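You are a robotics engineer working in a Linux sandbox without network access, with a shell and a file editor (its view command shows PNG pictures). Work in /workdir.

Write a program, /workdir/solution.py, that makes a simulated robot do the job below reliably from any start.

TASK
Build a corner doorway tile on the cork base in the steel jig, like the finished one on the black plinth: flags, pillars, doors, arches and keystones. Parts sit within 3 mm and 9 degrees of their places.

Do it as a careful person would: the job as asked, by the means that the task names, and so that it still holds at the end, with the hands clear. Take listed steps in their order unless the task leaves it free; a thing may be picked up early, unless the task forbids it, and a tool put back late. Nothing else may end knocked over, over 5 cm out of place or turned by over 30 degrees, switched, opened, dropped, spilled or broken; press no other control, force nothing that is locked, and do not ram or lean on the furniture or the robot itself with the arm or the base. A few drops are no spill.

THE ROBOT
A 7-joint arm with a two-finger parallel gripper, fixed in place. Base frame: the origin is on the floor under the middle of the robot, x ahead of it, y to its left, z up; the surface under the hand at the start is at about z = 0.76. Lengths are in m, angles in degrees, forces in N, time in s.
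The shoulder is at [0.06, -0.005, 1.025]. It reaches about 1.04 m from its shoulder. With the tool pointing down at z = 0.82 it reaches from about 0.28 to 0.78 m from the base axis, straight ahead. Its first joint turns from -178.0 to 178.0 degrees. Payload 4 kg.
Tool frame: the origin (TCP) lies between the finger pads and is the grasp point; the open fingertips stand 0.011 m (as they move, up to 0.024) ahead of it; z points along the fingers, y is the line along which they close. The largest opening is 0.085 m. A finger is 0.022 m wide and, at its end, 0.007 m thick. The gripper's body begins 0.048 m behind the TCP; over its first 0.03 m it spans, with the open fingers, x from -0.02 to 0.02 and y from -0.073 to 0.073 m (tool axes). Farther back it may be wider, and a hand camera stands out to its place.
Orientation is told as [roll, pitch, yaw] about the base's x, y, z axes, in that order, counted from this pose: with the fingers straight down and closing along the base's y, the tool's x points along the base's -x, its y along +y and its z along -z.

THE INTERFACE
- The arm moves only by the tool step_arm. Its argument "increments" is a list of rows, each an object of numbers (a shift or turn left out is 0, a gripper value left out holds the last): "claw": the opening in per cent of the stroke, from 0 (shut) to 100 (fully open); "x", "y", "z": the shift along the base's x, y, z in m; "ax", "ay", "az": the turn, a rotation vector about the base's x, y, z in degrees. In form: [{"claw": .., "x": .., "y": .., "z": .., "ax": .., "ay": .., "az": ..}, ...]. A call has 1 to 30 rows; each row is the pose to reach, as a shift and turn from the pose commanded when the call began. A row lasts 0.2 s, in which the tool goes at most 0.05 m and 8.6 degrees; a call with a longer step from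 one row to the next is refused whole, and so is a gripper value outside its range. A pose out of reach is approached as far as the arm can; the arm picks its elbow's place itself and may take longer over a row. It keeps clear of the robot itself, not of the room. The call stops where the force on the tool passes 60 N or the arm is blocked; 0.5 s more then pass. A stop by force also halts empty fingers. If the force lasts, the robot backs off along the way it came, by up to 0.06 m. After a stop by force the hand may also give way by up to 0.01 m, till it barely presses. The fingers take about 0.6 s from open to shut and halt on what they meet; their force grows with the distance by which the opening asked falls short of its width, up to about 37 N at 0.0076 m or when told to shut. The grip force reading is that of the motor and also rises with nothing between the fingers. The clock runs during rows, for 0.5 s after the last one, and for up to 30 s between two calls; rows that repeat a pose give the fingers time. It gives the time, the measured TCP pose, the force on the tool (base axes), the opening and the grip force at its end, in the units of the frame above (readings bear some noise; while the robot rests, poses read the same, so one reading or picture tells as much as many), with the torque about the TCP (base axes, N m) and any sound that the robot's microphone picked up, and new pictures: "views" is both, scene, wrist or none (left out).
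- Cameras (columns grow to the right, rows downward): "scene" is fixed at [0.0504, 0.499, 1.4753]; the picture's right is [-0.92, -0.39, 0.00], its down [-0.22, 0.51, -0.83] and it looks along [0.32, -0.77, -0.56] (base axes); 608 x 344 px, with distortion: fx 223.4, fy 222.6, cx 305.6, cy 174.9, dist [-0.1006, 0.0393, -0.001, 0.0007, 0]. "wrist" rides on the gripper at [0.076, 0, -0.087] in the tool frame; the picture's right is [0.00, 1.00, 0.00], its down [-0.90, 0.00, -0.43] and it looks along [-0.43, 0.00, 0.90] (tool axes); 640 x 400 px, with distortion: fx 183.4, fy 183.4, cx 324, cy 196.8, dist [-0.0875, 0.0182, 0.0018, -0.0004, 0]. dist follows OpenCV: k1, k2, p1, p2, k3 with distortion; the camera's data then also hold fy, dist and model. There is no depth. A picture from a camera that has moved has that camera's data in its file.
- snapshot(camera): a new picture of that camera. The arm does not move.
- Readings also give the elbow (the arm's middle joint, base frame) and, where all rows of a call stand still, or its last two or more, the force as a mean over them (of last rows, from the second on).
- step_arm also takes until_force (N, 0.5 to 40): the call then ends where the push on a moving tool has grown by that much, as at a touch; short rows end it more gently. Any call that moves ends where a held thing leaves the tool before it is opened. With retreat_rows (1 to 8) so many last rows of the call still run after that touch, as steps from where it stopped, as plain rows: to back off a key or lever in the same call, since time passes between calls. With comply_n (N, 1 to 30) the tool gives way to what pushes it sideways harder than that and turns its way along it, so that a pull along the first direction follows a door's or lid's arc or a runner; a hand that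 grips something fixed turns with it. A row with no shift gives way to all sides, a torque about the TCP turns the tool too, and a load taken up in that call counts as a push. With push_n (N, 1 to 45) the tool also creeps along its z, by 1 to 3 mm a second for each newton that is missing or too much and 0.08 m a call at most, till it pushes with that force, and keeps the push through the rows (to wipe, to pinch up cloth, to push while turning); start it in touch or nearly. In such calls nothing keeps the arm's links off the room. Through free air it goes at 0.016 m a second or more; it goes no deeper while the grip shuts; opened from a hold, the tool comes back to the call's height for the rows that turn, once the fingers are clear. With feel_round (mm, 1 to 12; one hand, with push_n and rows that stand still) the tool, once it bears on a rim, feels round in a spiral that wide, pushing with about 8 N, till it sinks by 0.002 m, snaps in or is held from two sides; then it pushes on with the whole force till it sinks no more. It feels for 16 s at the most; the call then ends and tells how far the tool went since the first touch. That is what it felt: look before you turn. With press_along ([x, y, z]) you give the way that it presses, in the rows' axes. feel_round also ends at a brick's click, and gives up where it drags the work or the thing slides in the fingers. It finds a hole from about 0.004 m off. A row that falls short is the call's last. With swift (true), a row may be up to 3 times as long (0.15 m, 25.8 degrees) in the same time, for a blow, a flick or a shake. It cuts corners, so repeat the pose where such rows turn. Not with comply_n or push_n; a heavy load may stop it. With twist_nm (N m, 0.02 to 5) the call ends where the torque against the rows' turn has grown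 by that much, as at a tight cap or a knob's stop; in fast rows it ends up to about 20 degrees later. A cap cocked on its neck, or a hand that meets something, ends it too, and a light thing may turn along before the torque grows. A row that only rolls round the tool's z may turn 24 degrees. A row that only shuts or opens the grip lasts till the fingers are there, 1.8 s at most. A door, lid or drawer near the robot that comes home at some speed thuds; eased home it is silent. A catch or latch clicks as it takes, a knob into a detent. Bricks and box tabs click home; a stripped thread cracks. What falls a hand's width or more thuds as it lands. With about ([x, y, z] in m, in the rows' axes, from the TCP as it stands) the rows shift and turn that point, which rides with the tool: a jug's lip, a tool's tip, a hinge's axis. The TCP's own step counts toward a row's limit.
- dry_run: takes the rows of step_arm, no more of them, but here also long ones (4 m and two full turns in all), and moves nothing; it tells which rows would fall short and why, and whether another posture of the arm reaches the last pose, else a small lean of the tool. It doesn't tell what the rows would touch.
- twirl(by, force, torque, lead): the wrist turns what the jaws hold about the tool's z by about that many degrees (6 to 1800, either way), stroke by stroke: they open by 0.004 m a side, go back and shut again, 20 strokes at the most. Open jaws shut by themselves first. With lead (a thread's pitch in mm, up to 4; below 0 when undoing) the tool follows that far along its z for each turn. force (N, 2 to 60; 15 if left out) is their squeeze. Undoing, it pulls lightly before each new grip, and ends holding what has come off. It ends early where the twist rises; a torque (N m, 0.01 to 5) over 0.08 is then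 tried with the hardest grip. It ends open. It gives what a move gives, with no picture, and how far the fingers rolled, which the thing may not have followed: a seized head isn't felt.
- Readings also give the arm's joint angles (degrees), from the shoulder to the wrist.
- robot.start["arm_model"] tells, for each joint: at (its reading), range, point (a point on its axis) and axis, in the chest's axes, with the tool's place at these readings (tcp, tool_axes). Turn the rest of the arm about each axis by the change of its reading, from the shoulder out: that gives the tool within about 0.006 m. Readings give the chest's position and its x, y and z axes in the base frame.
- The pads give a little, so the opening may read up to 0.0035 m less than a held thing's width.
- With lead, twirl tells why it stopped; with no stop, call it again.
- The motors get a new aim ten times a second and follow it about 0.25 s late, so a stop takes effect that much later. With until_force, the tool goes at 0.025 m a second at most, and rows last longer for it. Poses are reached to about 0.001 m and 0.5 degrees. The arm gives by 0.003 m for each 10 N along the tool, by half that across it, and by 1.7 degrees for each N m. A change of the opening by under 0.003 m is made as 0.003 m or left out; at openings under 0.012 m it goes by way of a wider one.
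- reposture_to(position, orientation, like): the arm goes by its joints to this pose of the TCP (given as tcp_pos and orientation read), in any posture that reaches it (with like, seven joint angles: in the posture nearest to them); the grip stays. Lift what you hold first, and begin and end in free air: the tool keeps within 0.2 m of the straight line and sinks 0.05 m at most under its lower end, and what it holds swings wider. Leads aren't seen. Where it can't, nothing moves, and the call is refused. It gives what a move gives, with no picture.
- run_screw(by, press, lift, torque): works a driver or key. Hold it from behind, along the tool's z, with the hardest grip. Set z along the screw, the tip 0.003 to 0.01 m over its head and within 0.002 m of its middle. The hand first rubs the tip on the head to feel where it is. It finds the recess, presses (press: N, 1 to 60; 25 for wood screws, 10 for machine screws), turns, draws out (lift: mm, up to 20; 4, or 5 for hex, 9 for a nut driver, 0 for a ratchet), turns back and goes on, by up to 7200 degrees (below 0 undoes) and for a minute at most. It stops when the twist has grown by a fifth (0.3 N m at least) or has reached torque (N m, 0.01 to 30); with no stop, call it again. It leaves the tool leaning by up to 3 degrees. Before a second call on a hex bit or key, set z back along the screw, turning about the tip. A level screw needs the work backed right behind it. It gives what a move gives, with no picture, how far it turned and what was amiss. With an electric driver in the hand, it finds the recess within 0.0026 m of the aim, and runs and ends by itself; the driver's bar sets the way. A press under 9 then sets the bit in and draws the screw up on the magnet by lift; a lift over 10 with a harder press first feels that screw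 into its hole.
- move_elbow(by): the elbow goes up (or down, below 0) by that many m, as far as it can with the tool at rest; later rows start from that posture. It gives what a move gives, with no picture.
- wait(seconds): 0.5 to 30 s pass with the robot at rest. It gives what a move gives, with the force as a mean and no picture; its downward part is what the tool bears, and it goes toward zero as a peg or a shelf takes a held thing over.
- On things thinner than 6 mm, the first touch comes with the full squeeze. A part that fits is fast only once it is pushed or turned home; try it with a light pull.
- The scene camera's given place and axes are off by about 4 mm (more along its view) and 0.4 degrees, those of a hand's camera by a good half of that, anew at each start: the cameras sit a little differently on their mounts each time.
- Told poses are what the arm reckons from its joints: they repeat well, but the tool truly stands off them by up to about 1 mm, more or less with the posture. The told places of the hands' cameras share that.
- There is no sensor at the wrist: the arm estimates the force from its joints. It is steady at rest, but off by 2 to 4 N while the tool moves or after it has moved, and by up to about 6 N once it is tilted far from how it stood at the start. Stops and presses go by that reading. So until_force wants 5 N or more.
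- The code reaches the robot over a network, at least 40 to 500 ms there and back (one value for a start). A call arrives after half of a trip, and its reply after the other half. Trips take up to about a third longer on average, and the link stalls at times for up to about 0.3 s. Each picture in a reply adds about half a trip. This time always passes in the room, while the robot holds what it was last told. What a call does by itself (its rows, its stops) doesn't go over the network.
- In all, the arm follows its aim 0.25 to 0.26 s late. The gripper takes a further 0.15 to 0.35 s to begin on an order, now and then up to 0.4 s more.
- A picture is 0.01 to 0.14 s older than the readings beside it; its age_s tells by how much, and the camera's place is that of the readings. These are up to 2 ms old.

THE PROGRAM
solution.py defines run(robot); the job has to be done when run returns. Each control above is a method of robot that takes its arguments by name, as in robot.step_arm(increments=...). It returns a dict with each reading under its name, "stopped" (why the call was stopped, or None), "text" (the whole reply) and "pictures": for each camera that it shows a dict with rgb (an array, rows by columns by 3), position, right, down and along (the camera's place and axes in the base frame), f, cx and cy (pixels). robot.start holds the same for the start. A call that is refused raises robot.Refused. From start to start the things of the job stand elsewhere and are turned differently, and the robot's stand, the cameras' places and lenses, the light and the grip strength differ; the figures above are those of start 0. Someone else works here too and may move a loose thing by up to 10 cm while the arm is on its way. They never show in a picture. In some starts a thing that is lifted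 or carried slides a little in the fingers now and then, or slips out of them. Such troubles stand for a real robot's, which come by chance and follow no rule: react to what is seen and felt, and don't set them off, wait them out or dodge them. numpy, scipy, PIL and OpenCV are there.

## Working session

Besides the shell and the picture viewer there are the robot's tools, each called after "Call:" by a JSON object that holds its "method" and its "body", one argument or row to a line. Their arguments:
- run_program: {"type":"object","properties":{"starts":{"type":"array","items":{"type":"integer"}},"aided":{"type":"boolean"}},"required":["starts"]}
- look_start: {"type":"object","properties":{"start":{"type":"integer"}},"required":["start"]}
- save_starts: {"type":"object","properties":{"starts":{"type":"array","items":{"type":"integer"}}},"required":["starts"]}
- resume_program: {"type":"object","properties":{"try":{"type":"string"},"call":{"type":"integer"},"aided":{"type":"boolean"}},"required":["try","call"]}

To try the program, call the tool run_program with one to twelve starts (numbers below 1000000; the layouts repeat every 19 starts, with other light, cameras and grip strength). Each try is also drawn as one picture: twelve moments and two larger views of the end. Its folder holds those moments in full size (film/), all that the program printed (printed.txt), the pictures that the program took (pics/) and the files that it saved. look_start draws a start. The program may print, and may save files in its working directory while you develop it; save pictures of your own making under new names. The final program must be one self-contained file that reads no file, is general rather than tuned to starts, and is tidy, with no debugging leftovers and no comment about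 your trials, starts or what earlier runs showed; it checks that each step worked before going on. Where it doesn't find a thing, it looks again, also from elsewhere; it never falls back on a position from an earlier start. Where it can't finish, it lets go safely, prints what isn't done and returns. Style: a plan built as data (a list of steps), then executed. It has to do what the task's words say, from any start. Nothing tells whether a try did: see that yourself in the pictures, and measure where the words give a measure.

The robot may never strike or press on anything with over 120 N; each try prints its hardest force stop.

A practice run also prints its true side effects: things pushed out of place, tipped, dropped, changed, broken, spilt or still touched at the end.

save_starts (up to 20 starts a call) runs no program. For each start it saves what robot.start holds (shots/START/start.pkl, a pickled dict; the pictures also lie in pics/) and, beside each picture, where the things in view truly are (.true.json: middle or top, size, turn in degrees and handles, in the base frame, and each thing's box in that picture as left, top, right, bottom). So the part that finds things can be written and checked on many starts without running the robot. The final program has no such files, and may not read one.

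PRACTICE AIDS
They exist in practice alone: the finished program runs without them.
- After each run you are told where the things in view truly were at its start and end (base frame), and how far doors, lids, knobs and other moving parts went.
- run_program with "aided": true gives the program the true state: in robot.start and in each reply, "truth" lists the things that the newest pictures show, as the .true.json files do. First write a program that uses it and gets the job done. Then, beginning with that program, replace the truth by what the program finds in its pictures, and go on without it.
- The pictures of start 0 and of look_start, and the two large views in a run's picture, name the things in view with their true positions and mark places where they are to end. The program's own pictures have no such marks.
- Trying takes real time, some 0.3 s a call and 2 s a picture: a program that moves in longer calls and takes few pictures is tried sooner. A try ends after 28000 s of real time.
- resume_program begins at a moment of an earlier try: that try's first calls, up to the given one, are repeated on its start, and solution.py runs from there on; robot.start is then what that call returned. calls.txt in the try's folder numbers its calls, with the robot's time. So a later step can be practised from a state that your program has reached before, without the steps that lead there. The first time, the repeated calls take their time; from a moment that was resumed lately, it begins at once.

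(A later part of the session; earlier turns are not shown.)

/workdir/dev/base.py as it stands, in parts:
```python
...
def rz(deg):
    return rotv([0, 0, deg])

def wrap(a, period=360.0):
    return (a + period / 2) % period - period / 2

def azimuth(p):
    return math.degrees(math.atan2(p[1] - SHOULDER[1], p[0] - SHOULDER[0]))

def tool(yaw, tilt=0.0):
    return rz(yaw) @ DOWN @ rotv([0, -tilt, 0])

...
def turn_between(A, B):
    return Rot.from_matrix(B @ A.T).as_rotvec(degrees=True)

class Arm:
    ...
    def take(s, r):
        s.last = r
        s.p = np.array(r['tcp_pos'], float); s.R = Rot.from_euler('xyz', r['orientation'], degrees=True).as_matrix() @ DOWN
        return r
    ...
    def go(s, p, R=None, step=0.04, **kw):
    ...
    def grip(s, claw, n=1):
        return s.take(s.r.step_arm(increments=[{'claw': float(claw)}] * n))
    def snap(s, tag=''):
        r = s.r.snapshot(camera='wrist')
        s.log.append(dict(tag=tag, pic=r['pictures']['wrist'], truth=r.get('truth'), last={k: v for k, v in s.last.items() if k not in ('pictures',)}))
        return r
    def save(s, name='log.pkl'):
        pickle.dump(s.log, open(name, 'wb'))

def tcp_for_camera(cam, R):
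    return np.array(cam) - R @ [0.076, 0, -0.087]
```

Call:
{"method": "run_program", "body": {
  "starts": [1,3,4,6,8,10],
  "aided": true
}}

```text
start 1: the program ran to its end; ended at 261 s after 190 calls; force stops 0; side effects: none; picture: runs/009_start1/film.png
truly, at the start (base frame, m): holed floor flag middle [0.534, -0.145, 0.764], turned -102.0 degrees; holed floor flag middle [0.419, -0.24, 0.764], turned -73.0 degrees; holed floor flag middle [0.676, -0.164, 0.764], turned 103.0 degrees; plain floor flag middle [0.58, -0.022, 0.764], turned -27.0 degrees; corner pillar middle [0.47, -0.165, 0.798], turned 75.0 degrees; door jamb middle [0.294, -0.296, 0.788], turned -108.0 degrees; door jamb middle [0.309, -0.528, 0.788], turned -168.0 degrees; plank door middle [0.378, -0.427, 0.795], turned -137.0 degrees; plank door middle [0.349, -0.397, 0.795], turned -137.0 degrees; stone arch middle [0.439, -0.362, 0.774], turned 77.0 degrees; stone arch middle [0.219, -0.414, 0.774], turned 62.0 degrees; ochre keystone middle [0.574, -0.095, 0.768], turned -175.0 degrees; ochre keystone middle [0.356, -0.293, 0.768], turned 81.0 degrees; finished sample tile middle [0.728, -0.056, 0.818], turned -135.0 degrees
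truly, at the end (base frame, m): holed floor flag middle [0.527, -0.313, 0.776], turned 135.0 degrees; holed floor flag middle [0.527, -0.259, 0.776], turned -45.0 degrees; holed floor flag middle [0.678, -0.165, 0.764], turned 103.0 degrees; plain floor flag middle [0.5, -0.286, 0.776], turned -135.0 degrees; corner pillar middle [0.57, -0.286, 0.818], turned -135.0 degrees; door jamb middle [0.527, -0.327, 0.809], turned -135.0 degrees; door jamb middle [0.527, -0.246, 0.809], turned 135.0 degrees; plank door middle [0.547, -0.307, 0.811], turned -137.0 degrees; plank door middle [0.547, -0.265, 0.811], turned 136.0 degrees; stone arch middle [0.541, -0.312, 0.843], turned -134.0 degrees; stone arch middle [0.194, -0.461, 0.77], turned 57.0 degrees; ochre keystone middle [0.547, -0.306, 0.854], turned -134.0 degrees; ochre keystone middle [0.547, -0.265, 0.849], turned 135.0 degrees; steel tile jig middle [0.527, -0.286, 0.777], turned -135.0 degrees; rough plaster cast middle [0.608, -0.396, 0.766], turned -135.0 degrees; stirring rod middle [0.594, -0.488, 0.763], turned -45.0 degrees
jig [ 0.527 -0.286  0.772] -135.0
plain floor flag 0.0372 24.2 down [-0.   0.2  0.1] -> [ 0. -0.  0.] 0.0 0
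holed floor flag 0.0367 25.0 down [0.  0.1 0.1] -> [0. 0. 0.] 0.0 0
holed floor flag 0.0372 25.0 down [-0.  -0.2  0.4] -> [-0. -0.  0.] 0.0 0
holed floor flag 0.0372 25.2       EVENT lift 80.5 held 3.0 [  2.  -2. 101.] [0.678, -0.165, 0.764] 103.0 0 0.0263 stopped in row 3: the held thing left the tool; the commanded pose is now the measured one [0.678, -0.1714, 0.8857]
      EVENT carry 84.5 held 7.0 [ -1. -36. -10.] [0.527, -0.259, 0.776] -45.0 0 0.0 None [0.5587, -0.2802, 0.8877]
LOST [([0.527, -0.313, 0.776], 135.0, 0), ([0.527, -0.259, 0.776], -45.0, 0), ([0.678, -0.165, 0.764], 103.0, 0)]
corner pillar 0.0188 24.6 down [-0.7  0.3  0.8] -> [-1.  1. -2.] 0.0 4
door jamb 0.0188 24.7 down [ 0.9 -0.3  0.1] -> [-0. -0.  0.] 0.0 0
door jamb 0.0193 24.7 down [-0.2  0.2  0.4] -> [0. 0. 0.] 0.0 0
plank door 0.0059 23.5 down [-0.8  0.8  0.1] -> [1. 1. 0.] 0.0 0
plank door 0.0059 23.9 down [-0.1 -0.5  0.4] -> [-0. -1.  0.] 0.0 1
stone arch 0.0193 24.9 down [-0.5  0.1  0. ] -> [ 0. -0. -0.] 0.0 0
stone arch 0.0188 24.8       EVENT lift 222.4 held 2.6 [ 53.  -1. 107.] [0.194, -0.461, 0.77] 57.0 90 0.0 stopped in row 3: the held thing left the tool; the commanded pose is now the measured one [0.2218, -0.4072, 0.894]
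      EVENT carry 225.0 held 5.2 [-17.  38. -74.] [0.541, -0.312, 0.843] -135.0 0 0.0 None [0.5365, -0.2551, 0.8935]
LOST [([0.541, -0.312, 0.843], -135.0, 0), ([0.194, -0.461, 0.77], 57.0, 90)]
ochre keystone 0.0213 24.8 down [0.1 0.4 0.5] -> [ 0. -0.  0.] 1.0 0
ochre keystone 0.0207 24.6 down [ 0.3 -0.1  3.9] -> [-0. -1. -5.] 0.0 6

start 3: the program ran to its end; ended at 416 s after 205 calls; force stops 0; side effects: none; picture: runs/009_start3/film.png
truly, at the start (base frame, m): holed floor flag middle [0.556, -0.18, 0.764], turned 38.0 degrees; holed floor flag middle [0.464, -0.203, 0.764], turned -60.0 degrees; holed floor flag middle [0.299, -0.276, 0.764], turned -88.0 degrees; plain floor flag middle [0.606, -0.252, 0.764], turned -3.0 degrees; corner pillar middle [0.405, -0.16, 0.798], turned 176.0 degrees; door jamb middle [0.147, -0.41, 0.788], turned -73.0 degrees; door jamb middle [0.225, -0.288, 0.788], turned -95.0 degrees; plank door middle [0.228, -0.477, 0.795], turned -155.0 degrees; plank door middle [0.21, -0.439, 0.795], turned -155.0 degrees; stone arch middle [0.503, -0.083, 0.774], turned 19.0 degrees; stone arch middle [0.322, -0.399, 0.774], turned -126.0 degrees; ochre keystone middle [0.231, -0.366, 0.768], turned 165.0 degrees; ochre keystone middle [0.649, -0.209, 0.768], turned 130.0 degrees; finished sample tile middle [0.622, -0.092, 0.818], turned -135.0 degrees
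truly, at the end (base frame, m): holed floor flag middle [0.42, -0.349, 0.776], turned 135.0 degrees; holed floor flag middle [0.42, -0.295, 0.776], turned -45.0 degrees; holed floor flag middle [0.448, -0.322, 0.776], turned -133.0 degrees; plain floor flag middle [0.375, -0.32, 0.778], turned -82.0 degrees; corner pillar middle [0.452, -0.226, 0.769], turned -164.0 degrees; door jamb middle [0.374, -0.412, 0.769], turned 150.0 degrees; door jamb middle [0.421, -0.281, 0.809], turned 135.0 degrees; plank door middle [0.47, -0.371, 0.775], turned -131.0 degrees; plank door middle [0.572, -0.312, 0.763], turned -80.0 degrees; stone arch middle [0.436, -0.38, 0.785], turned -122.0 degrees; stone arch middle [0.447, -0.309, 0.818], turned 134.0 degrees; ochre keystone middle [0.445, -0.304, 0.794], turned -140.0 degrees; ochre keystone middle [0.54, -0.346, 0.767], turned -98.0 degrees; steel tile jig middle [0.421, -0.322, 0.777], turned -135.0 degrees; rough plaster cast middle [0.502, -0.431, 0.766], turned -135.0 degrees; stirring rod middle [0.488, -0.523, 0.763], turned -45.0 degrees
jig [ 0.421 -0.322  0.772] -135.0
plain floor flag 0.0374 29.7       EVENT carry 24.9 held 7.8 [-14.  -9.  87.] [0.411, -0.319, 0.779] -113.0 10 0.0252 stopped in row 18: the held thing left the tool; the commanded pose is now the measured one [0.3957, -0.3213, 0.885]
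LOST [([0.411, -0.319, 0.779], -113.0, 10)]
holed floor flag 0.0366 30.5 down [  0.4   0.  -10.3]       EVENT insert 60.3 held 26.9 [ 0.  0. -2.] [0.421, -0.349, 0.785] 134.0 7 0.0366 None [0.4267, -0.3547, 0.8027]
feel [ 0.4  0.1 -6.5] 17.3 -> [0. 0. 6.] 0.0 7
holed floor flag 0.0366 30.6 down [ -0.6   0.3 -18.7] feel [ -0.1  -0.2 -10.7] 3.7 -> [-0. -0.  6.] 0.0 8
holed floor flag 0.0374 30.7 down [ -0.4  -0.3 -18.2] feel [ -0.8  -0.1 -13.5] 17.5 -> [1. 1. 0.] 4.0 0
corner pillar 0.0189 30.4       EVENT lift 132.7 held 2.7 [-1.  1. 27.] [0.403, -0.159, 0.873] 176.0 10 0.0189 None [0.4043, -0.16, 0.9304]
      EVENT carry 134.1 held 4.1 [  1. -18. 103.] [0.452, -0.226, 0.77] -154.0 90 0.0 stopped in row 4: the held thing left the tool; the commanded pose is now the measured one [0.4381, -0.2306, 0.9301]
LOST [([0.452, -0.226, 0.769], -164.0, 90)]
door jamb 0.0189 31.3 down [-0.2  0.1 -8.5] feel [-0.3  0.  -6.2] 17.3 -> [3. 4. 3.] -1.0 11
door jamb 0.0189 30.8 down [ -0.6  -0.6 -12. ] feel [ 0.  -0.8 -7.3] 17.4 -> [-3. -0.  6.] 0.0 7
plank door 0.0059 29.3 down [ 0.1 -0.6 -9. ] feel [-0.6 -2.1  0.1] 17.5 -> [1. 3. 0.] 0.0 0
plank door 0.0059 29.4 down [  0.7   0.  -55.5] feel [  2.7  -2.1 -51.6] 17.3 -> [29. 32.  0.] 90.0 0
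stone arch 0.0189 30.8 down [ 0.1 -0.4  0.1] -> [ 20.  24. -64.] 12.0 72
stone arch 0.0189 30.3 down [ -0.   -0.2 -12.3] feel [-0.4  1.6 -8.9] 17.4 -> [  0.   5. -12.] 0.0 17
ochre keystone 0.0207 30.6 down [-1.3 -0.9  3.3] -> [-30. -38. -64.] -39.0 90
ochre keystone 0.0211 30.7 down [ 0.1 -0.1 -3. ] feel [11.  -0.2 19. ] 5.5 -> [ -1.   4. -65.] 85.0 153

start 4: the program ran to its end; ended at 295 s after 207 calls; force stops 0; side effects: none; picture: runs/009_start4/film.png
truly, at the start (base frame, m): holed floor flag middle [0.723, -0.259, 0.764], turned 5.0 degrees; holed floor flag middle [0.644, -0.203, 0.764], turned 178.0 degrees; holed floor flag middle [0.572, -0.167, 0.764], turned -5.0 degrees; plain floor flag middle [0.577, -0.081, 0.764], turned -119.0 degrees; corner pillar middle [0.499, -0.15, 0.798], turned 147.0 degrees; door jamb middle [0.315, -0.291, 0.788], turned 86.0 degrees; door jamb middle [0.284, -0.527, 0.788], turned -62.0 degrees; plank door middle [0.348, -0.452, 0.795], turned -110.0 degrees; plank door middle [0.309, -0.437, 0.795], turned -110.0 degrees; stone arch middle [0.215, -0.499, 0.774], turned 146.0 degrees; stone arch middle [0.245, -0.381, 0.774], turned -91.0 degrees; ochre keystone middle [0.386, -0.205, 0.768], turned -109.0 degrees; ochre keystone middle [0.642, -0.359, 0.768], turned 33.0 degrees; slotted parts holder middle [0.328, -0.445, 0.769], turned -110.0 degrees; single doorway tile middle [0.322, -0.64, 0.789], turned -135.0 degrees; steel tile jig middle [0.491, -0.322, 0.777], turned -135.0 degrees
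truly, at the end (base frame, m): holed floor flag middle [0.491, -0.349, 0.776], turned 135.0 degrees; holed floor flag middle [0.492, -0.295, 0.776], turned -45.0 degrees; holed floor flag middle [0.55, -0.252, 0.764], turned -71.0 degrees; plain floor flag middle [0.465, -0.322, 0.776], turned -135.0 degrees; corner pillar middle [0.534, -0.322, 0.818], turned -135.0 degrees; door jamb middle [0.491, -0.362, 0.809], turned -135.0 degrees; door jamb middle [0.491, -0.282, 0.809], turned 138.0 degrees; plank door middle [0.512, -0.343, 0.811], turned -136.0 degrees; plank door middle [0.512, -0.301, 0.811], turned 136.0 degrees; stone arch middle [0.506, -0.348, 0.843], turned -135.0 degrees; stone arch middle [0.506, -0.296, 0.843], turned 135.0 degrees; ochre keystone middle [0.511, -0.342, 0.854], turned -135.0 degrees; ochre keystone middle [0.511, -0.302, 0.854], turned 135.0 degrees; steel tile jig middle [0.491, -0.322, 0.777], turned -135.0 degrees; rough plaster cast middle [0.573, -0.431, 0.766], turned -135.0 degrees; stirring rod middle [0.559, -0.523, 0.763], turned -45.0 degrees
jig [ 0.491 -0.322  0.772] -135.0
plain floor flag 0.0369 20.8 down [ 0.6 -0.2  0.3] -> [-1.  1.  0.] 0.0 0
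holed floor flag 0.0372 20.9 down [ 0.5 -0.5  0.2] -> [0. 0. 0.] 0.0 0
holed floor flag 0.0372 21.2 down [0.9 0.3 0.4] -> [-1.  1.  0.] 0.0 0
holed floor flag 0.0369 21.0       EVENT carry 82.8 held 5.7 [-16.  -7. 102.] [0.55, -0.252, 0.764] -71.0 0 0.0 stopped in row 12: the held thing left the tool; the commanded pose is now the measured one [0.5442, -0.2607, 0.8871]
LOST [([0.491, -0.349, 0.776], 135.0, 0), ([0.492, -0.295, 0.776], -45.0, 0), ([0.55, -0.252, 0.764], -71.0, 0)]
corner pillar 0.0192 20.5 down [0.6 0.1 0.7] -> [-0.  2. -1.] 0.0 4
door jamb 0.0192 20.6 down [0.2 0.1 0. ] -> [-0. -0.  0.] 1.0 0
door jamb 0.0192 21.0 down [ 0.4  0.6 -0.3] -> [-0. -0.  0.] 1.0 0
plank door 0.006 20.0 down [ 0.4 -0.1  0.4] -> [-2.  0. -2.] 0.0 5
plank door 0.006 19.2 down [ -0.9  -0.2 -18.9] feel [0.1 0.  0.3] 8.1 -> [ 0.  1. -1.] 0.0 3
stone arch 0.0187 20.5       EVENT insert 219.6 held 9.3 [-2. -1. -4.] [0.504, -0.349, 0.859] -135.0 21 0.0187 stopped in row 6: the force on the tool changed by as much as was asked; the commanded pose now lies on the row's line, as far along as the tool got [0.5, -0.3533, 0.8725]
down [  0.4  -0.  -11.9] feel [-1.7  0.7 -4.7] 3.4 -> [ 0. -0. -0.] 0.0 2
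stone arch 0.0187 20.6 down [-0.2 -0.7 -5.9] feel [-0.5 -0.9  0.3] 17.6 -> [-0.  0. -0.] 1.0 0
ochre keystone 0.0208 20.8 down [ 0.3 -0.6  0.5] -> [-1.  0.  0.] 0.0 0
ochre keystone 0.0208 21.1 down [0.5 0.1 0.2] -> [ 0. -0.  0.] 0.0 0

start 6: the program ran to its end; ended at 382 s after 210 calls; force stops 0; side effects: none; picture: runs/009_start6/film.png
truly, at the start (base frame, m): holed floor flag middle [0.428, -0.386, 0.764], turned -133.0 degrees; holed floor flag middle [0.215, -0.401, 0.764], turned -167.0 degrees; holed floor flag middle [0.28, -0.391, 0.764], turned -123.0 degrees; plain floor flag middle [0.36, -0.408, 0.764], turned -6.0 degrees; corner pillar middle [0.429, -0.562, 0.798], turned 61.0 degrees; door jamb middle [-0.087, -0.406, 0.788], turned 163.0 degrees; door jamb middle [0.358, -0.498, 0.788], turned 129.0 degrees; plank door middle [0.043, -0.55, 0.795], turned 170.0 degrees; plank door middle [0.05, -0.509, 0.795], turned 170.0 degrees; stone arch middle [0.089, -0.437, 0.774], turned -20.0 degrees; stone arch middle [0.105, -0.389, 0.774], turned -177.0 degrees; ochre keystone middle [0.491, -0.504, 0.768], turned 172.0 degrees; ochre keystone middle [0.366, -0.351, 0.768], turned 57.0 degrees; slotted parts holder middle [0.047, -0.529, 0.769], turned 170.0 degrees; steel tile jig middle [0.27, -0.525, 0.777], turned -180.0 degrees; single doorway tile middle [-0.075, -0.63, 0.789], turned -180.0 degrees
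truly, at the end (base frame, m): holed floor flag middle [0.251, -0.544, 0.776], turned 90.0 degrees; holed floor flag middle [0.289, -0.506, 0.776], turned -90.0 degrees; holed floor flag middle [0.289, -0.544, 0.776], turned 179.0 degrees; plain floor flag middle [0.251, -0.506, 0.776], turned 180.0 degrees; corner pillar middle [0.298, -0.554, 0.819], turned 180.0 degrees; door jamb middle [0.241, -0.554, 0.809], turned 180.0 degrees; door jamb middle [0.298, -0.497, 0.809], turned 90.0 degrees; plank door middle [0.269, -0.554, 0.811], turned 180.0 degrees; plank door middle [0.298, -0.525, 0.811], turned 90.0 degrees; stone arch middle [0.261, -0.554, 0.843], turned 180.0 degrees; stone arch middle [0.298, -0.517, 0.843], turned 90.0 degrees; ochre keystone middle [0.269, -0.554, 0.853], turned 180.0 degrees; ochre keystone middle [0.298, -0.525, 0.853], turned 90.0 degrees; steel tile jig middle [0.27, -0.525, 0.777], turned 180.0 degrees; rough plaster cast middle [0.25, -0.66, 0.766], turned -180.0 degrees; stirring rod middle [0.175, -0.715, 0.763], turned -90.0 degrees
jig [ 0.27  -0.525  0.772] -180.0
plain floor flag 0.0367 30.8       EVENT carry 23.4 held 8.6 [ 1. -1. -0.] [0.271, -0.493, 0.867] -152.0 1 0.0367 None [0.2728, -0.4917, 0.8855]
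down [-1.1  0.2  0.3] -> [0. 0. 0.] 0.0 0
holed floor flag 0.0367 30.7       EVENT carry 57.0 held 8.7 [1. 1. 1.] [0.25, -0.546, 0.866] 90.0 0 0.0367 None [0.2507, -0.5529, 0.8861]
down [ -0.8  -0.4 -19.1] feel [-1.5 -0.2  0.1] 10.2 -> [0. 0. 0.] 0.0 0
holed floor flag 0.0367 30.9       EVENT hover 92.1 held 8.5 [-0. -1.  2.] [0.288, -0.506, 0.799] -90.0 5 0.0367 None [0.2973, -0.5056, 0.8205]
down [ 0.8 -0.  -2.7] feel [ 0.6 -0.4 -2. ] 17.5 -> [ 0. -0.  0.] 0.0 0
holed floor flag 0.0367 30.9 down [  0.4   0.  -18.4] feel [ 1.1 -0.2 -5. ] 4.0 -> [ 0. -0.  0.] -1.0 0
corner pillar 0.0193 30.7       EVENT carry 164.8 held 7.2 [-2.  1. -0.] [0.296, -0.554, 0.9] 179.0 0 0.0187 None [0.2986, -0.5531, 0.9312]
down [  0.8  -0.1 -10.2] feel [ 0.7 -0.2  0.2] 4.0 -> [1. 1. 0.] 0.0 0
door jamb 0.0193 30.7 down [ 0.6 -0.2 -0.4] -> [1. 1. 0.] -1.0 0
door jamb 0.0187 31.2 down [-0.4 -0.6  0.1] -> [1. 1. 0.] 0.0 0
plank door 0.0059 29.4 down [-0.   0.2 -0.2] -> [0. 1. 0.] 0.0 0
plank door 0.0059 29.2 down [-0.6 -0.2 -0.2] -> [1. 1. 0.] 0.0 0
stone arch 0.0193 31.2 down [-0.3 -0.2  0.2] -> [ 1.  1. -0.] 0.0 0
stone arch 0.0187 30.7 down [ 0.2  0.2 -0.3] -> [ 1.  1. -0.] 0.0 0
ochre keystone 0.0209 30.5 down [-0.2  0.6  0.7] -> [1. 1. 0.] 0.0 0
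ochre keystone 0.0209 30.8 down [-0.  -0.1  0.4] -> [ 1. -0.  0.] 0.0 0

start 8: the program ran to its end; ended at 353 s after 213 calls; force stops 0; side effects: none; picture: runs/009_start8/film.png
truly, at the start (base frame, m): holed floor flag middle [0.611, -0.221, 0.764], turned 152.0 degrees; holed floor flag middle [0.377, -0.452, 0.764], turned -14.0 degrees; holed floor flag middle [0.671, -0.302, 0.764], turned -146.0 degrees; plain floor flag middle [0.52, -0.114, 0.764], turned 92.0 degrees; corner pillar middle [0.218, -0.44, 0.798], turned 53.0 degrees; door jamb middle [0.409, -0.196, 0.788], turned 136.0 degrees; door jamb middle [0.19, -0.396, 0.788], turned 42.0 degrees; plank door middle [0.339, -0.364, 0.795], turned -119.0 degrees; plank door middle [0.302, -0.343, 0.795], turned -119.0 degrees; stone arch middle [0.316, -0.481, 0.774], turned 165.0 degrees; stone arch middle [0.344, -0.233, 0.774], turned -2.0 degrees; ochre keystone middle [0.545, -0.201, 0.768], turned 14.0 degrees; ochre keystone middle [0.409, -0.39, 0.768], turned -164.0 degrees; slotted parts holder middle [0.32, -0.354, 0.769], turned -119.0 degrees; single doorway tile middle [0.322, -0.64, 0.789], turned -135.0 degrees; grey floor tile middle [0.262, -0.7, 0.764], turned -130.0 degrees
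truly, at the end (base frame, m): holed floor flag middle [0.491, -0.349, 0.776], turned 135.0 degrees; holed floor flag middle [0.377, -0.533, 0.764], turned -15.0 degrees; holed floor flag middle [0.518, -0.322, 0.776], turned -135.0 degrees; plain floor flag middle [0.464, -0.322, 0.776], turned -134.0 degrees; corner pillar middle [0.532, -0.322, 0.819], turned -135.0 degrees; door jamb middle [0.491, -0.363, 0.809], turned -134.0 degrees; door jamb middle [0.491, -0.281, 0.808], turned 135.0 degrees; plank door middle [0.511, -0.343, 0.811], turned -136.0 degrees; plank door middle [0.511, -0.301, 0.811], turned 134.0 degrees; stone arch middle [0.35, -0.531, 0.777], turned 168.0 degrees; stone arch middle [0.504, -0.295, 0.843], turned 135.0 degrees; ochre keystone middle [0.51, -0.344, 0.849], turned -136.0 degrees; ochre keystone middle [0.51, -0.301, 0.854], turned 135.0 degrees; steel tile jig middle [0.491, -0.322, 0.777], turned -135.0 degrees; rough plaster cast middle [0.573, -0.431, 0.766], turned -135.0 degrees; slotted parts holder middle [0.32, -0.353, 0.769], turned -119.0 degrees
jig [ 0.491 -0.322  0.772] -135.0
plain floor flag 0.0367 35.8       EVENT lift 18.1 held 3.5 [-0.  0.  2.] [0.52, -0.114, 0.865] 92.0 0 0.0367 None [0.5198, -0.1142, 0.8864]
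down [ 0.9 -0.2 -2.4] feel [ 1.  -0.1 -2.4] 17.3 -> [ 0. -0.  0.] 1.0 0
holed floor flag 0.0371 36.0 down [ 0.1 -0.2 -0.1] -> [0. 0. 0.] 0.0 0
holed floor flag 0.0 28.9       EVENT lift 78.3 held 3.1 [  1.   1. 101.] [0.375, -0.532, 0.764] -14.0 0 0.0 None [0.3788, -0.4442, 0.8856]
      EVENT carry 80.0 held 4.8 [-41. -20. -11.] [0.491, -0.349, 0.776] 135.0 0 0.0 None [0.4968, -0.2901, 0.8856]
LOST [([0.491, -0.349, 0.776], 135.0, 0), ([0.375, -0.532, 0.764], -14.0, 0), ([0.671, -0.302, 0.764], -146.0, 0)]
holed floor flag 0.0367 35.3 down [0.1 0.  0.2] -> [-0.  0.  0.] 0.0 0
corner pillar 0.019 35.5 down [  1.2  -0.3 -10.1] feel [0.4 0.7 0.1] 3.1 -> [-0.  0.  0.] 0.0 0
door jamb 0.0187 35.8 down [  0.1  -0.4 -10.4] feel [0.6 0.3 0.2] 18.1 -> [0. 0. 0.] 1.0 0
door jamb 0.019 35.9 down [-0.1 -0.6  1.2] -> [ 0. -1. -1.] 0.0 4
plank door 0.0061 34.8 down [ 0.5 -0.8  0.1] -> [1. 0. 0.] 0.0 0
plank door 0.0061 34.4 down [-0.1  0.4  0.6] -> [ 1. -2. -2.] 0.0 4
stone arch 0.019 35.5       EVENT lift 257.6 held 2.7 [46. 41. 98.] [0.35, -0.532, 0.778] 168.0 89 0.0 stopped in row 3: the held thing left the tool; the commanded pose is now the measured one [0.3082, -0.4783, 0.8942]
      EVENT carry 259.9 held 5.0 [ -78. -236.    4.] [0.344, -0.233, 0.774] -2.0 0 0.0 None [0.4993, -0.3535, 0.8941]
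LOST [([0.35, -0.531, 0.777], 168.0, 90), ([0.344, -0.233, 0.774], -2.0, 0)]
stone arch 0.019 36.0       EVENT carry 282.1 held 7.1 [-0.  0.  2.] [0.506, -0.296, 0.873] 135.0 3 0.0187 None [0.5001, -0.2902, 0.8928]
down [  0.1   0.1 -10.5] feel [  0.   -1.5 -10.1] 17.2 -> [ 0. -2. -1.] 0.0 2
ochre keystone 0.0207 35.3 down [-0.3  0.1  3.5] -> [ 2.  0. -5.] -1.0 6
ochre keystone 0.0207 36.0 down [1.  0.4 0.9] -> [ 0. -1.  0.] 0.0 2

start 10: the program ran to its end; ended at 297 s after 202 calls; force stops 0; side effects: none; picture: runs/009_start10/film.png
truly, at the start (base frame, m): holed floor flag middle [0.098, -0.504, 0.764], turned -135.0 degrees; holed floor flag middle [0.414, -0.403, 0.764], turned -76.0 degrees; holed floor flag middle [0.33, -0.64, 0.764], turned -153.0 degrees; plain floor flag middle [0.156, -0.41, 0.764], turned 174.0 degrees; corner pillar middle [0.285, -0.405, 0.798], turned 137.0 degrees; door jamb middle [-0.043, -0.476, 0.788], turned 66.0 degrees; door jamb middle [0.341, -0.465, 0.788], turned -38.0 degrees; plank door middle [0.012, -0.57, 0.795], turned -179.0 degrees; plank door middle [0.011, -0.528, 0.795], turned -179.0 degrees; stone arch middle [0.395, -0.477, 0.774], turned 75.0 degrees; stone arch middle [-0.153, -0.431, 0.774], turned 92.0 degrees; ochre keystone middle [0.164, -0.36, 0.768], turned -176.0 degrees; ochre keystone middle [0.21, -0.366, 0.768], turned -59.0 degrees; steel tile jig middle [0.22, -0.525, 0.777], turned -180.0 degrees; slotted parts holder middle [0.012, -0.549, 0.769], turned -179.0 degrees; rough plaster cast middle [0.2, -0.66, 0.766], turned -180.0 degrees
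truly, at the end (base frame, m): holed floor flag middle [0.201, -0.544, 0.776], turned 90.0 degrees; holed floor flag middle [0.239, -0.506, 0.776], turned -89.0 degrees; holed floor flag middle [0.239, -0.545, 0.776], turned -179.0 degrees; plain floor flag middle [0.201, -0.506, 0.776], turned 179.0 degrees; corner pillar middle [0.248, -0.554, 0.819], turned 180.0 degrees; door jamb middle [0.192, -0.554, 0.809], turned -180.0 degrees; door jamb middle [0.248, -0.497, 0.809], turned 90.0 degrees; plank door middle [0.22, -0.553, 0.811], turned 180.0 degrees; plank door middle [0.249, -0.525, 0.811], turned 90.0 degrees; stone arch middle [0.212, -0.554, 0.843], turned 180.0 degrees; stone arch middle [0.248, -0.517, 0.843], turned 90.0 degrees; ochre keystone middle [0.22, -0.554, 0.853], turned 180.0 degrees; ochre keystone middle [0.248, -0.526, 0.853], turned 90.0 degrees; steel tile jig middle [0.22, -0.525, 0.777], turned 180.0 degrees; rough plaster cast middle [0.2, -0.66, 0.766], turned -180.0 degrees; stirring rod middle [0.125, -0.715, 0.763], turned -90.0 degrees
jig [ 0.22  -0.525  0.772] -180.0
plain floor flag 0.0367 31.7 down [ 0.7 -0.4  0.4] -> [0. 0. 0.] 0.0 0
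holed floor flag 0.0371 31.8 down [ 0.5 -0.2  0. ] -> [0. 0. 0.] 0.0 0
holed floor flag 0.0367 31.5       EVENT insert 58.2 held 7.2 [-1. -1.  2.] [0.238, -0.506, 0.794] -90.0 3 0.0367 stopped in row 3: the force on the tool changed by as much as was asked; the commanded pose now lies on the row's line, as far along as the tool got [0.2465, -0.506, 0.8154]
down [ -0.2   0.  -18.9]       EVENT insert 76.4 held 25.4 [ 1.  1. -1.] [0.239, -0.507, 0.776] -89.0 0 0.0367 None [0.247, -0.5062, 0.7967]
feel [ 0.3  0.2 -0.2] 18.2 -> [0. 1. 0.] 1.0 0
holed floor flag 0.0371 32.4 down [ -0.4   0.5 -18.4] feel [-0.3  0.3 -5.6] 18.0 -> [0. 0. 0.] 1.0 0
corner pillar 0.0191 31.8 down [ 0.2  0.4 -0.1] -> [1. 1. 0.] 0.0 0
door jamb 0.0187 31.8 down [ 0.4 -0.1  0. ] -> [-1.  1.  0.] 0.0 0
door jamb 0.0191 31.4 down [-0.7  0.1 -0.1] -> [1. 1. 0.] 0.0 0
plank door 0.0061 30.9 down [-0.1 -0.7  0.1] -> [-0. -0.  0.] 0.0 0
plank door 0.0061 30.3 down [-0.2  0.2  0.2] -> [-1.  0.  0.] 0.0 0
stone arch 0.0187 32.2 down [0.1 0.1 0.5] -> [ 0.  1. -0.] 0.0 0
stone arch 0.0191 31.9 down [0.5 0.  0.1] -> [ 1. -0. -0.] 0.0 0
ochre keystone 0.0209 31.8 down [0.  0.5 0.5] -> [0. 1. 0.] 0.0 0
ochre keystone 0.0209 31.4 down [ 0.1 -0.4  0.1] -> [1. 1. 0.] 0.0 0
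```

```bash
cd /workdir; ls runs
```

```text
002_start2
003_start12
004_start12
005_start12
006_start12
007_start0
008_start0
009_start1
009_start10
009_start3
009_start4
009_start6
009_start8
```

```bash
cd /workdir; ls runs/003_start12/film runs/004_start12/film | head -16; python3 -c "
import cv2,glob,numpy as np
fs=sorted(glob.glob('runs/003_start12/film/*'))
ims=[cv2.imread(f) for f in fs]
print([i.shape for i in ims][:3])
h,w=ims[0].shape[:2]
c=[cv2.resize(i[int(h*.12):int(h*.72),int(w*.58):int(w*.95)],(440,400),interpolation=cv2.INTER_CUBIC) for i in ims[1:9]]
cv2.imwrite('/tmp/a.png',np.vstack([np.hstack(c[:4]),np.hstack(c[4:])]))
"
```

```text
runs/003_start12/film:
00_0s.png
01_6s.png
02_12s.png
03_18s.png
04_23s.png
05_29s.png
06_35s.png
07_40s.png
08_46s.png
09_52s.png
10_57s.png
11_61s.png

runs/004_start12/film:
00_0s.png
[(400, 640, 3), (400, 640, 3), (400, 640, 3)]
```

View /tmp/a.png

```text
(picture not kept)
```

```bash
cd /workdir; ls dev; cat > dev/ex8.py <<'EOF'
TABLE = 0.76
def tip_ahead(width):
    return 0.011 + math.sqrt(0.05715**2 - (width / 2 - 0.005)**2) - 0.0431 - 0.001

def run(robot):
    a = Arm(robot)
    T = list(robot.start['truth'])
    spot = np.array([0.47, -0.40, TABLE])
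    def truth(name, p):
        c = [t for t in a.last.get('truth') or a.log[-1]['truth'] if t['name'] == name]
        return min(c, key=lambda t: np.linalg.norm(np.array(t['centre']) - p))
    def upright_posture():
        j = a.last['joint angles']
        if abs(j[2]) > 25:
            a.take(robot.move_elbow(by=0.3)); print('   elbow', j, a.last['joint angles'])
    def looks(name, c, Rp, tag):
        az = azimuth(c)
        for k, (roll, off) in enumerate(((0, 0.0), (0, 0.07))):
            R = tool(az + 180 + roll); p = tcp_for_camera(c, R) + R[:, 0] * off; p[2] = 0.85 if k == 0 else 0.86
            a.go([a.p[0], a.p[1], 0.90]); a.go([p[0], p[1], 0.90], R); upright_posture(); a.go(p, R)
            r = a.snap(f'{name} {tag}'); a.last['truth'] = r['truth']; t = truth(name, c)
            a.log[-1].update(centre=t['centre'], Rp=Rp.copy())
        print('   now', t['centre'], t['yaw'], t['tilt'], t['foot_top_z'], 'expected', c.round(3))
        return t
    def flip(name, t, Rp, size, axis, spot):
        c = np.array(t['centre']); size = np.array(size) / 1000
        ext = lambda R, d: float(np.abs(R.T @ d) @ size) / 2
        y = Rp[:, axis]; best = None
        for s in (1, -1):
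            yaw = math.degrees(math.atan2(s * y[1], s * y[0])) - 90
            if name in sign and sign[name] != s: continue
            if best is None or abs(wrap(yaw - azimuth(c) - 180)) < abs(wrap(best - azimuth(c) - 180)): best = yaw; ss = s
        sign[name] = ss
        R1 = tool(best, 35); w = size[axis]
        R2 = tool(azimuth(spot) + 180, -55)
        Rn = R2 @ R1.T @ Rp
        d_new = Rp @ (Rn.T @ [0, 0, 1.0])
        h_old, h_new = ext(Rp, np.array([0, 0, 1.0])), ext(Rp, d_new)
        tip = c + np.array([0, 0, 0.008 - h_old]) + d_new * (max(0.0105, h_new - 0.008) - h_new)
        p = tip - R1[:, 2] * tip_ahead(w)
        a.go([a.p[0], a.p[1], 0.90]); a.go([p[0], p[1], 0.89], R1, claw=min(100, (w + 0.012) / 0.00085)); a.go(p + [0, 0, 0.03], R1); a.go(p, R1, step=0.01, until_force=8)
        print('   pick', ((a.p - p) * 1000).round(1), turn_between(R1, a.R).round(1), a.last['joint angles'], a.last['stopped'])
        a.grip(0); print('   grip', a.last['grip_width'])
        rel = R1.T @ (c - a.p)
        a.go([a.p[0], a.p[1], 0.89], R1)
        cn = spot + [0, 0, h_new]; q = cn - R2 @ rel
        a.go([q[0], q[1], 0.89], R2); a.go(q + [0, 0, 0.01], R2); a.go(q - [0, 0, 0.003], R2, step=0.005, until_force=6)
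        print('   put', ((a.p - q) * 1000).round(1), turn_between(R2, a.R).round(1), a.last['joint angles'], a.last['grip_width'])
        a.grip(min(100, (w + 0.012) / 0.00085)); a.go(a.p - R2[:, 2] * 0.02 + [0, 0, 0.03])
        return Rn, cn
    sign = {}
    r = robot.dry_run(increments=[dict(x=0.1), dict(x=0.5), dict(x=0.1, az=90)]); print(r)
    try:
        for name, k, size, axis, n, spot in [('door jamb', 0, (19, 19, 56), 1, 4, (0.421, -0.369)), ('corner pillar', 0, (19, 19, 76), 1, 3, (0.33, -0.30)), ('holed floor flag', 1, (37, 37, 9), 1, 2, (0.40, -0.25)),
                                    ('plain floor flag', 0, (37, 37, 9), 1, 2, (0.46, -0.18)), ('stone arch', 0, (60, 19, 28), 0, 3, (0.56, -0.10)), ('ochre keystone', 0, (17, 21, 17), 1, 3, (0.591, -0.175))]:
            t = [t for t in T if t['name'] == name][k]; Rp = rz(t['yaw']); print(name)
            a.go([a.p[0], a.p[1], 0.92]); a.go(np.r_[t['centre'][:2], 0.92], tool(azimuth(t['centre']) + 180)); a.snap('find')
            for i in range(n):
                Rp, c = flip(name, t, Rp, size, axis, np.r_[spot, TABLE])
                t = looks(name, c, Rp, f'up {Rp[2].round()}')
    finally:
        a.save()
EOF
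cat dev/base.py dev/ex8.py > solution.py
```

```text
base.py
ex1.py
ex2.py
ex3.py
ex4.py
ex5.py
ex6.py
ex7.py
layouts.py
sheet.py
```

Call:
{"method": "run_program", "body": {
  "starts": [0],
  "aided": true
}}

```text
start 0: the program crashed; ended at 156 s after 99 calls; force stops 0; side effects: ct pillar is still touched; picture: runs/010_start0/film.png
truly, at the start (base frame, m): holed floor flag middle [0.737, -0.218, 0.764], turned -71.0 degrees; holed floor flag middle [0.372, -0.244, 0.764], turned 50.0 degrees; holed floor flag middle [0.651, -0.204, 0.764], turned -179.0 degrees; plain floor flag middle [0.445, -0.176, 0.764], turned -29.0 degrees; corner pillar middle [0.288, -0.418, 0.798], turned 59.0 degrees; door jamb middle [0.421, -0.369, 0.788], turned -46.0 degrees; door jamb middle [0.315, -0.385, 0.788], turned 18.0 degrees; plank door middle [0.38, -0.479, 0.795], turned -174.0 degrees; plank door middle [0.375, -0.437, 0.795], turned -174.0 degrees; stone arch middle [0.625, -0.089, 0.774], turned 121.0 degrees; stone arch middle [0.259, -0.355, 0.774], turned 82.0 degrees; ochre keystone middle [0.591, -0.175, 0.768], turned -66.0 degrees; ochre keystone middle [0.665, -0.317, 0.768], turned -60.0 degrees; steel tile jig middle [0.527, -0.286, 0.777], turned -135.0 degrees; finished sample tile middle [0.728, -0.056, 0.818], turned -135.0 degrees; rough plaster cast middle [0.608, -0.396, 0.766], turned -135.0 degrees
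truly, at the end (base frame, m): holed floor flag middle [0.737, -0.218, 0.764], turned -71.0 degrees; holed floor flag middle [0.372, -0.244, 0.764], turned 50.0 degrees; holed floor flag middle [0.651, -0.204, 0.764], turned -179.0 degrees; plain floor flag middle [0.445, -0.176, 0.764], turned -29.0 degrees; corner pillar middle [0.325, -0.319, 0.874], turned 87.0 degrees; door jamb middle [0.38, -0.398, 0.769], turned -47.0 degrees; door jamb middle [0.315, -0.385, 0.788], turned 18.0 degrees; plank door middle [0.38, -0.482, 0.795], turned -171.0 degrees; plank door middle [0.374, -0.437, 0.795], turned -171.0 degrees; stone arch middle [0.625, -0.089, 0.774], turned 121.0 degrees; stone arch middle [0.259, -0.355, 0.774], turned 82.0 degrees; ochre keystone middle [0.591, -0.175, 0.768], turned -66.0 degrees; ochre keystone middle [0.665, -0.317, 0.768], turned -60.0 degrees; slotted parts holder middle [0.376, -0.461, 0.769], turned -171.0 degrees; steel tile jig middle [0.527, -0.286, 0.777], turned -135.0 degrees; single doorway tile middle [0.357, -0.605, 0.789], turned -135.0 degrees
n row 3: the force on the tool changed by as much as was asked; the commanded pose now lies on the row's line, as far along as the tool got
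   grip 0.0192
   put [ 0.5  0.7 11. ] [-0.2  0.1  0. ] [-74.2, 64.5, -39.3, 142.8, -13.1, -77.7, 36.9] 0.0
   elbow [-88.5, 60.1, -87.5, 98.9, -119.4, -83.3, 126.1] [-60.7, 29.0, -21.9, 99.7, -167.0, -53.9, 167.8]
   elbow [-71.1, 43.2, -45.7, 84.6, -147.6, -66.0, 154.5] [-61.3, 37.9, -26.5, 85.1, -161.8, -61.4, 165.6]
   now [0.38, -0.399, 0.769] -46.0 90 [0.76, 0.779] expected [ 0.421 -0.369  0.77 ]
   pick [ 0.3 -0.2 26.2] [-0.   0.2 -0.1] [-59.2, 74.6, -37.8, 37.0, -147.7, -110.4, 170.8] stopped in row 2: the force on the tool changed by as much as was asked; the commanded pose now lies on the row's line, as far along as the tool got
   grip 0.0
   put [ 2.2 -4.9 77.2] [ 2.5  2.4 -0.1] [-93.0, 76.0, -85.5, 145.1, -43.3, -86.4, 74.9] 0.0
   elbow [-88.7, 61.9, -89.8, 99.1, -117.8, -85.1, 124.7] [-62.6, 29.3, -24.7, 99.7, -165.5, -54.1, 166.3]
   elbow [-72.3, 44.2, -48.4, 84.7, -145.5, -66.8, 152.8] [-54.8, 36.0, -15.0, 85.6, -169.8, -59.8, 171.8]
   now [0.38, -0.398, 0.769] -47.0 90 [0.76, 0.779] expected [ 0.421 -0.369  0.788]
corner pillar
   pick [-0.8  0.6  0.2] [-0.3 -0.1 -0.4] [-102.9, 73.3, -60.2, 71.7, -152.1, -77.7, 110.0] None
   grip 0.0189
Traceback (most recent call last):
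  File "solution.py", line 132, in run
    Rp, c = flip(name, t, Rp, size, axis, np.r_[spot, TABLE])
            ~~~~^^^^^^^^^^^^^^^^^^^^^^^^^^^^^^^^^^^^^^^^^^^^^
  File "solution.py", line 120, in flip
    a.go([q[0], q[1], 0.89], R2); a.go(q + [0, 0, 0.01], R2); a.go(q - [0, 0, 0.003], R2, step=0.005, until_force=6)
                                                              ~~~~^^^^^^^^^^^^^^^^^^^^^^^^^^^^^^^^^^^^^^^^^^^^^^^^^^
  File "solution.py", line 62, in go
    return s.follow(way[1:], **kw)
           ~~~~~~~~^^^^^^^^^^^^^^^
  File "solution.py", line 51, in follow
    s.take(s.r.step_arm(increments=rows, **kw))
           ~~~~~~~~~~~~^^^^^^^^^^^^^^^^^^^^^^^
Refused: row 1 steps farther than a row can; nothing moved
```

```bash
cd /workdir; d=$(ls -d runs/0*_start0 | tail -1); echo $d; head -c 4500 $d/printed.txt
```

```text
runs/010_start0
{'stopped': None, 'text': 'would fall short: row 2, 3 (row 2: joint 6 at its end (1 is at the shoulder); short by 0.296 m and 0.0 degrees; another posture of the arm reaches the last pose)', 'would fall short': 'row 2, 3 (row 2: joint 6 at its end (1 is at the shoulder); short by 0.296 m and 0.0 degrees; another posture of the arm reaches the last pose)', 'truth': [{'name': 'holed floor flag', 'centre': [0.737, -0.218, 0.764], 'size': [0.037, 0.037, 0.009], 'yaw': -71.0, 'tilt': 0, 'foot_top_z': [0.76, 0.769]}, {'name': 'holed floor flag', 'centre': [0.372, -0.244, 0.764], 'size': [0.037, 0.037, 0.009], 'yaw': 50.0, 'tilt': 0, 'foot_top_z': [0.76, 0.769]}, {'name': 'holed floor flag', 'centre': [0.651, -0.204, 0.764], 'size': [0.037, 0.037, 0.009], 'yaw': -179.0, 'tilt': 0, 'foot_top_z': [0.76, 0.769]}, {'name': 'plain floor flag', 'centre': [0.445, -0.176, 0.764], 'size': [0.037, 0.037, 0.009], 'yaw': -29.0, 'tilt': 0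, 'foot_top_z': [0.76, 0.769]}, {'name': 'corner pillar', 'centre': [0.288, -0.418, 0.798], 'size': [0.019, 0.019, 0.076], 'yaw': 59.0, 'tilt': 0, 'foot_top_z': [0.76, 0.836]}, {'name': 'door jamb', 'centre': [0.421, -0.369, 0.788], 'size': [0.019, 0.019, 0.056], 'yaw': -46.0, 'tilt': 0, 'foot_top_z': [0.76, 0.816]}, {'name': 'door jamb', 'centre': [0.315, -0.385, 0.788], 'size': [0.019, 0.019, 0.056], 'yaw': 18.0, 'tilt': 0, 'foot_top_z': [0.76, 0.816]}, {'name': 'plank door', 'centre': [0.38, -0.479, 0.795], 'size': [0.044, 0.006, 0.06], 'yaw': -174.0, 'tilt': 0, 'foot_top_z': [0.765, 0.825]}, {'name': 'plank door', 'centre': [0.375, -0.437, 0.795], 'size': [0.044, 0.006, 0.06], 'yaw': -174.0, 'tilt': 0, 'foot_top_z': [0.765, 0.825]}, {'name': 'stone arch', 'centre': [0.625, -0.089, 0.774], 'size': [0.06, 0.019, 0.028], 'yaw': 121.0, 'tilt': 0, 'foot_top_z': [0.76, 0.788]}, {'name': 'stone arch', 'centre': [0.259, -0.355, 0.774], 'size': [0.06, 0.019, 0.028], 'yaw': 82.0, 'tilt': 0, 'foot_top_z': [0.76, 0.788]}, {'name': 'ochre keystone', 'centre': [0.591, -0.175, 0.768], 'size': [0.018, 0.021, 0.017], 'yaw': -66.0, 'tilt': 0, 'foot_top_z': [0.76, 0.777]}, {'name': 'ochre keystone', 'centre': [0.665, -0.317, 0.768], 'size': [0.018, 0.021, 0.017], 'yaw': -60.0, 'tilt': 0, 'foot_top_z': [0.76, 0.777]}, {'name': 'steel tile jig', 'centre': [0.527, -0.286, 0.777], 'size': [0.12, 0.12, 0.033], 'yaw': -135.0, 'tilt': 0, 'foot_top_z': [0.76, 0.793]}, {'name': 'finished sample tile', 'centre': [0.728, -0.056, 0.818], 'size': [0.104, 0.104, 0.115], 'yaw': -135.0, 'tilt': 0, 'foot_top_z': [0.76, 0.875]}, {'name': 'rough plaster cast', 'centre': [0.608, -0.396, 0.766], 'size': [0.102, 0.076, 0.013], 'yaw': -135.0, 'tilt': 0, 'foot_top_z': [0.76, 0.773]}], 'pictures': {}}
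door jamb
   pick [-0.6 -0.1 -0.8] [0.3 0.  0.3] [-46.4, 75.7, -2.3, 30.8, 1.8, 108.7, -0.5] None
   grip 0.0189
   put [1.  0.1 0.1] [0.1 0.2 0.1] [-43.7, 54.8, 2.9, 139.8, 1.4, -69.5, -2.4] 0.0189
   now [0.421, -0.37, 0.769] 134.0 90 [0.76, 0.779] expected [ 0.421 -0.369  0.77 ]
   pick [-0.3 -0.5  0.1] [0.  0.  0.1] [-46.0, 73.5, -0.9, 35.8, 1.0, 105.8, 0.0] None
   grip 0.0192
   put [-0.2  0.6  2.1] [ 0.  -0.2 -0. ] [-45.1, 53.9, 1.2, 144.0, 0.8, -73.0, -1.0] 0.0189
   elbow [-87.6, 69.5, -98.4, 99.0, -111.7, -94.4, 120.5] [-63.1, 29.5, -25.1, 99.6, -165.2, -54.2, 166.4]
   elbow [-72.7, 44.4, -48.7, 84.6, -145.4, -67.1, 152.6] [-57.3, 36.4, -19.1, 85.5, -167.2, -60.3, 169.6]
   now [0.394, -0.343, 0.769] -46.0 90 [0.76, 0.779] expected [ 0.421 -0.369  0.788]
   pick [ 0.7  0.3 17.2] [-0.1  0.1 -0.5] [-59.2, 74.5, -43.1, 47.5, -146.8, -103.5, 161.3] stopped in row 3: the force on the tool changed by as much as was asked; the commanded pose now lies on the row's line, as far along as the tool got
   grip 0.0192
   put [ 0.5  0.7 11. ] [-0.2  0.1  0. ] [-74.2, 64.5, -39.3, 142.8, -13.1, -77.7, 36.9] 0.0
   elbow [-88.5, 60.1, -87.5, 98.9, -119.4, -83.3, 126.1] [-60.7, 29.0, -21.9, 99.7, -167.0, -53.9, 167.8]
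   elbow [-71.1, 43.2, -45.7, 84.6, -147.6, -66.0, 154.5] [-61.3, 37.9, -26.5, 85.1, -161.8, -61.4, 165.6]
   now [0.38, -0.399, 0.769] -46.0 90 [0.76, 0.779] expected [ 0.421 -0.369  0.77 ]
   pick [ 0.3 -0.2 26.2] [-0.   0.2 -0.1] [-59.2, 74.6, -37.8, 37.0, -147.7, -110.4, 170.8] stopped in row 2: the force on the tool changed by as much as was asked; the commanded pose now lies on the row's line, as far along as the tool got
   grip 0.0
   put [ 2.2 -4.9 77.2] [ 2.5  2.4 -0.1] [-93.0, 76.0, -85.5, 145.1, -43.3, -86.4, 74.9] 0.0
   elb
```

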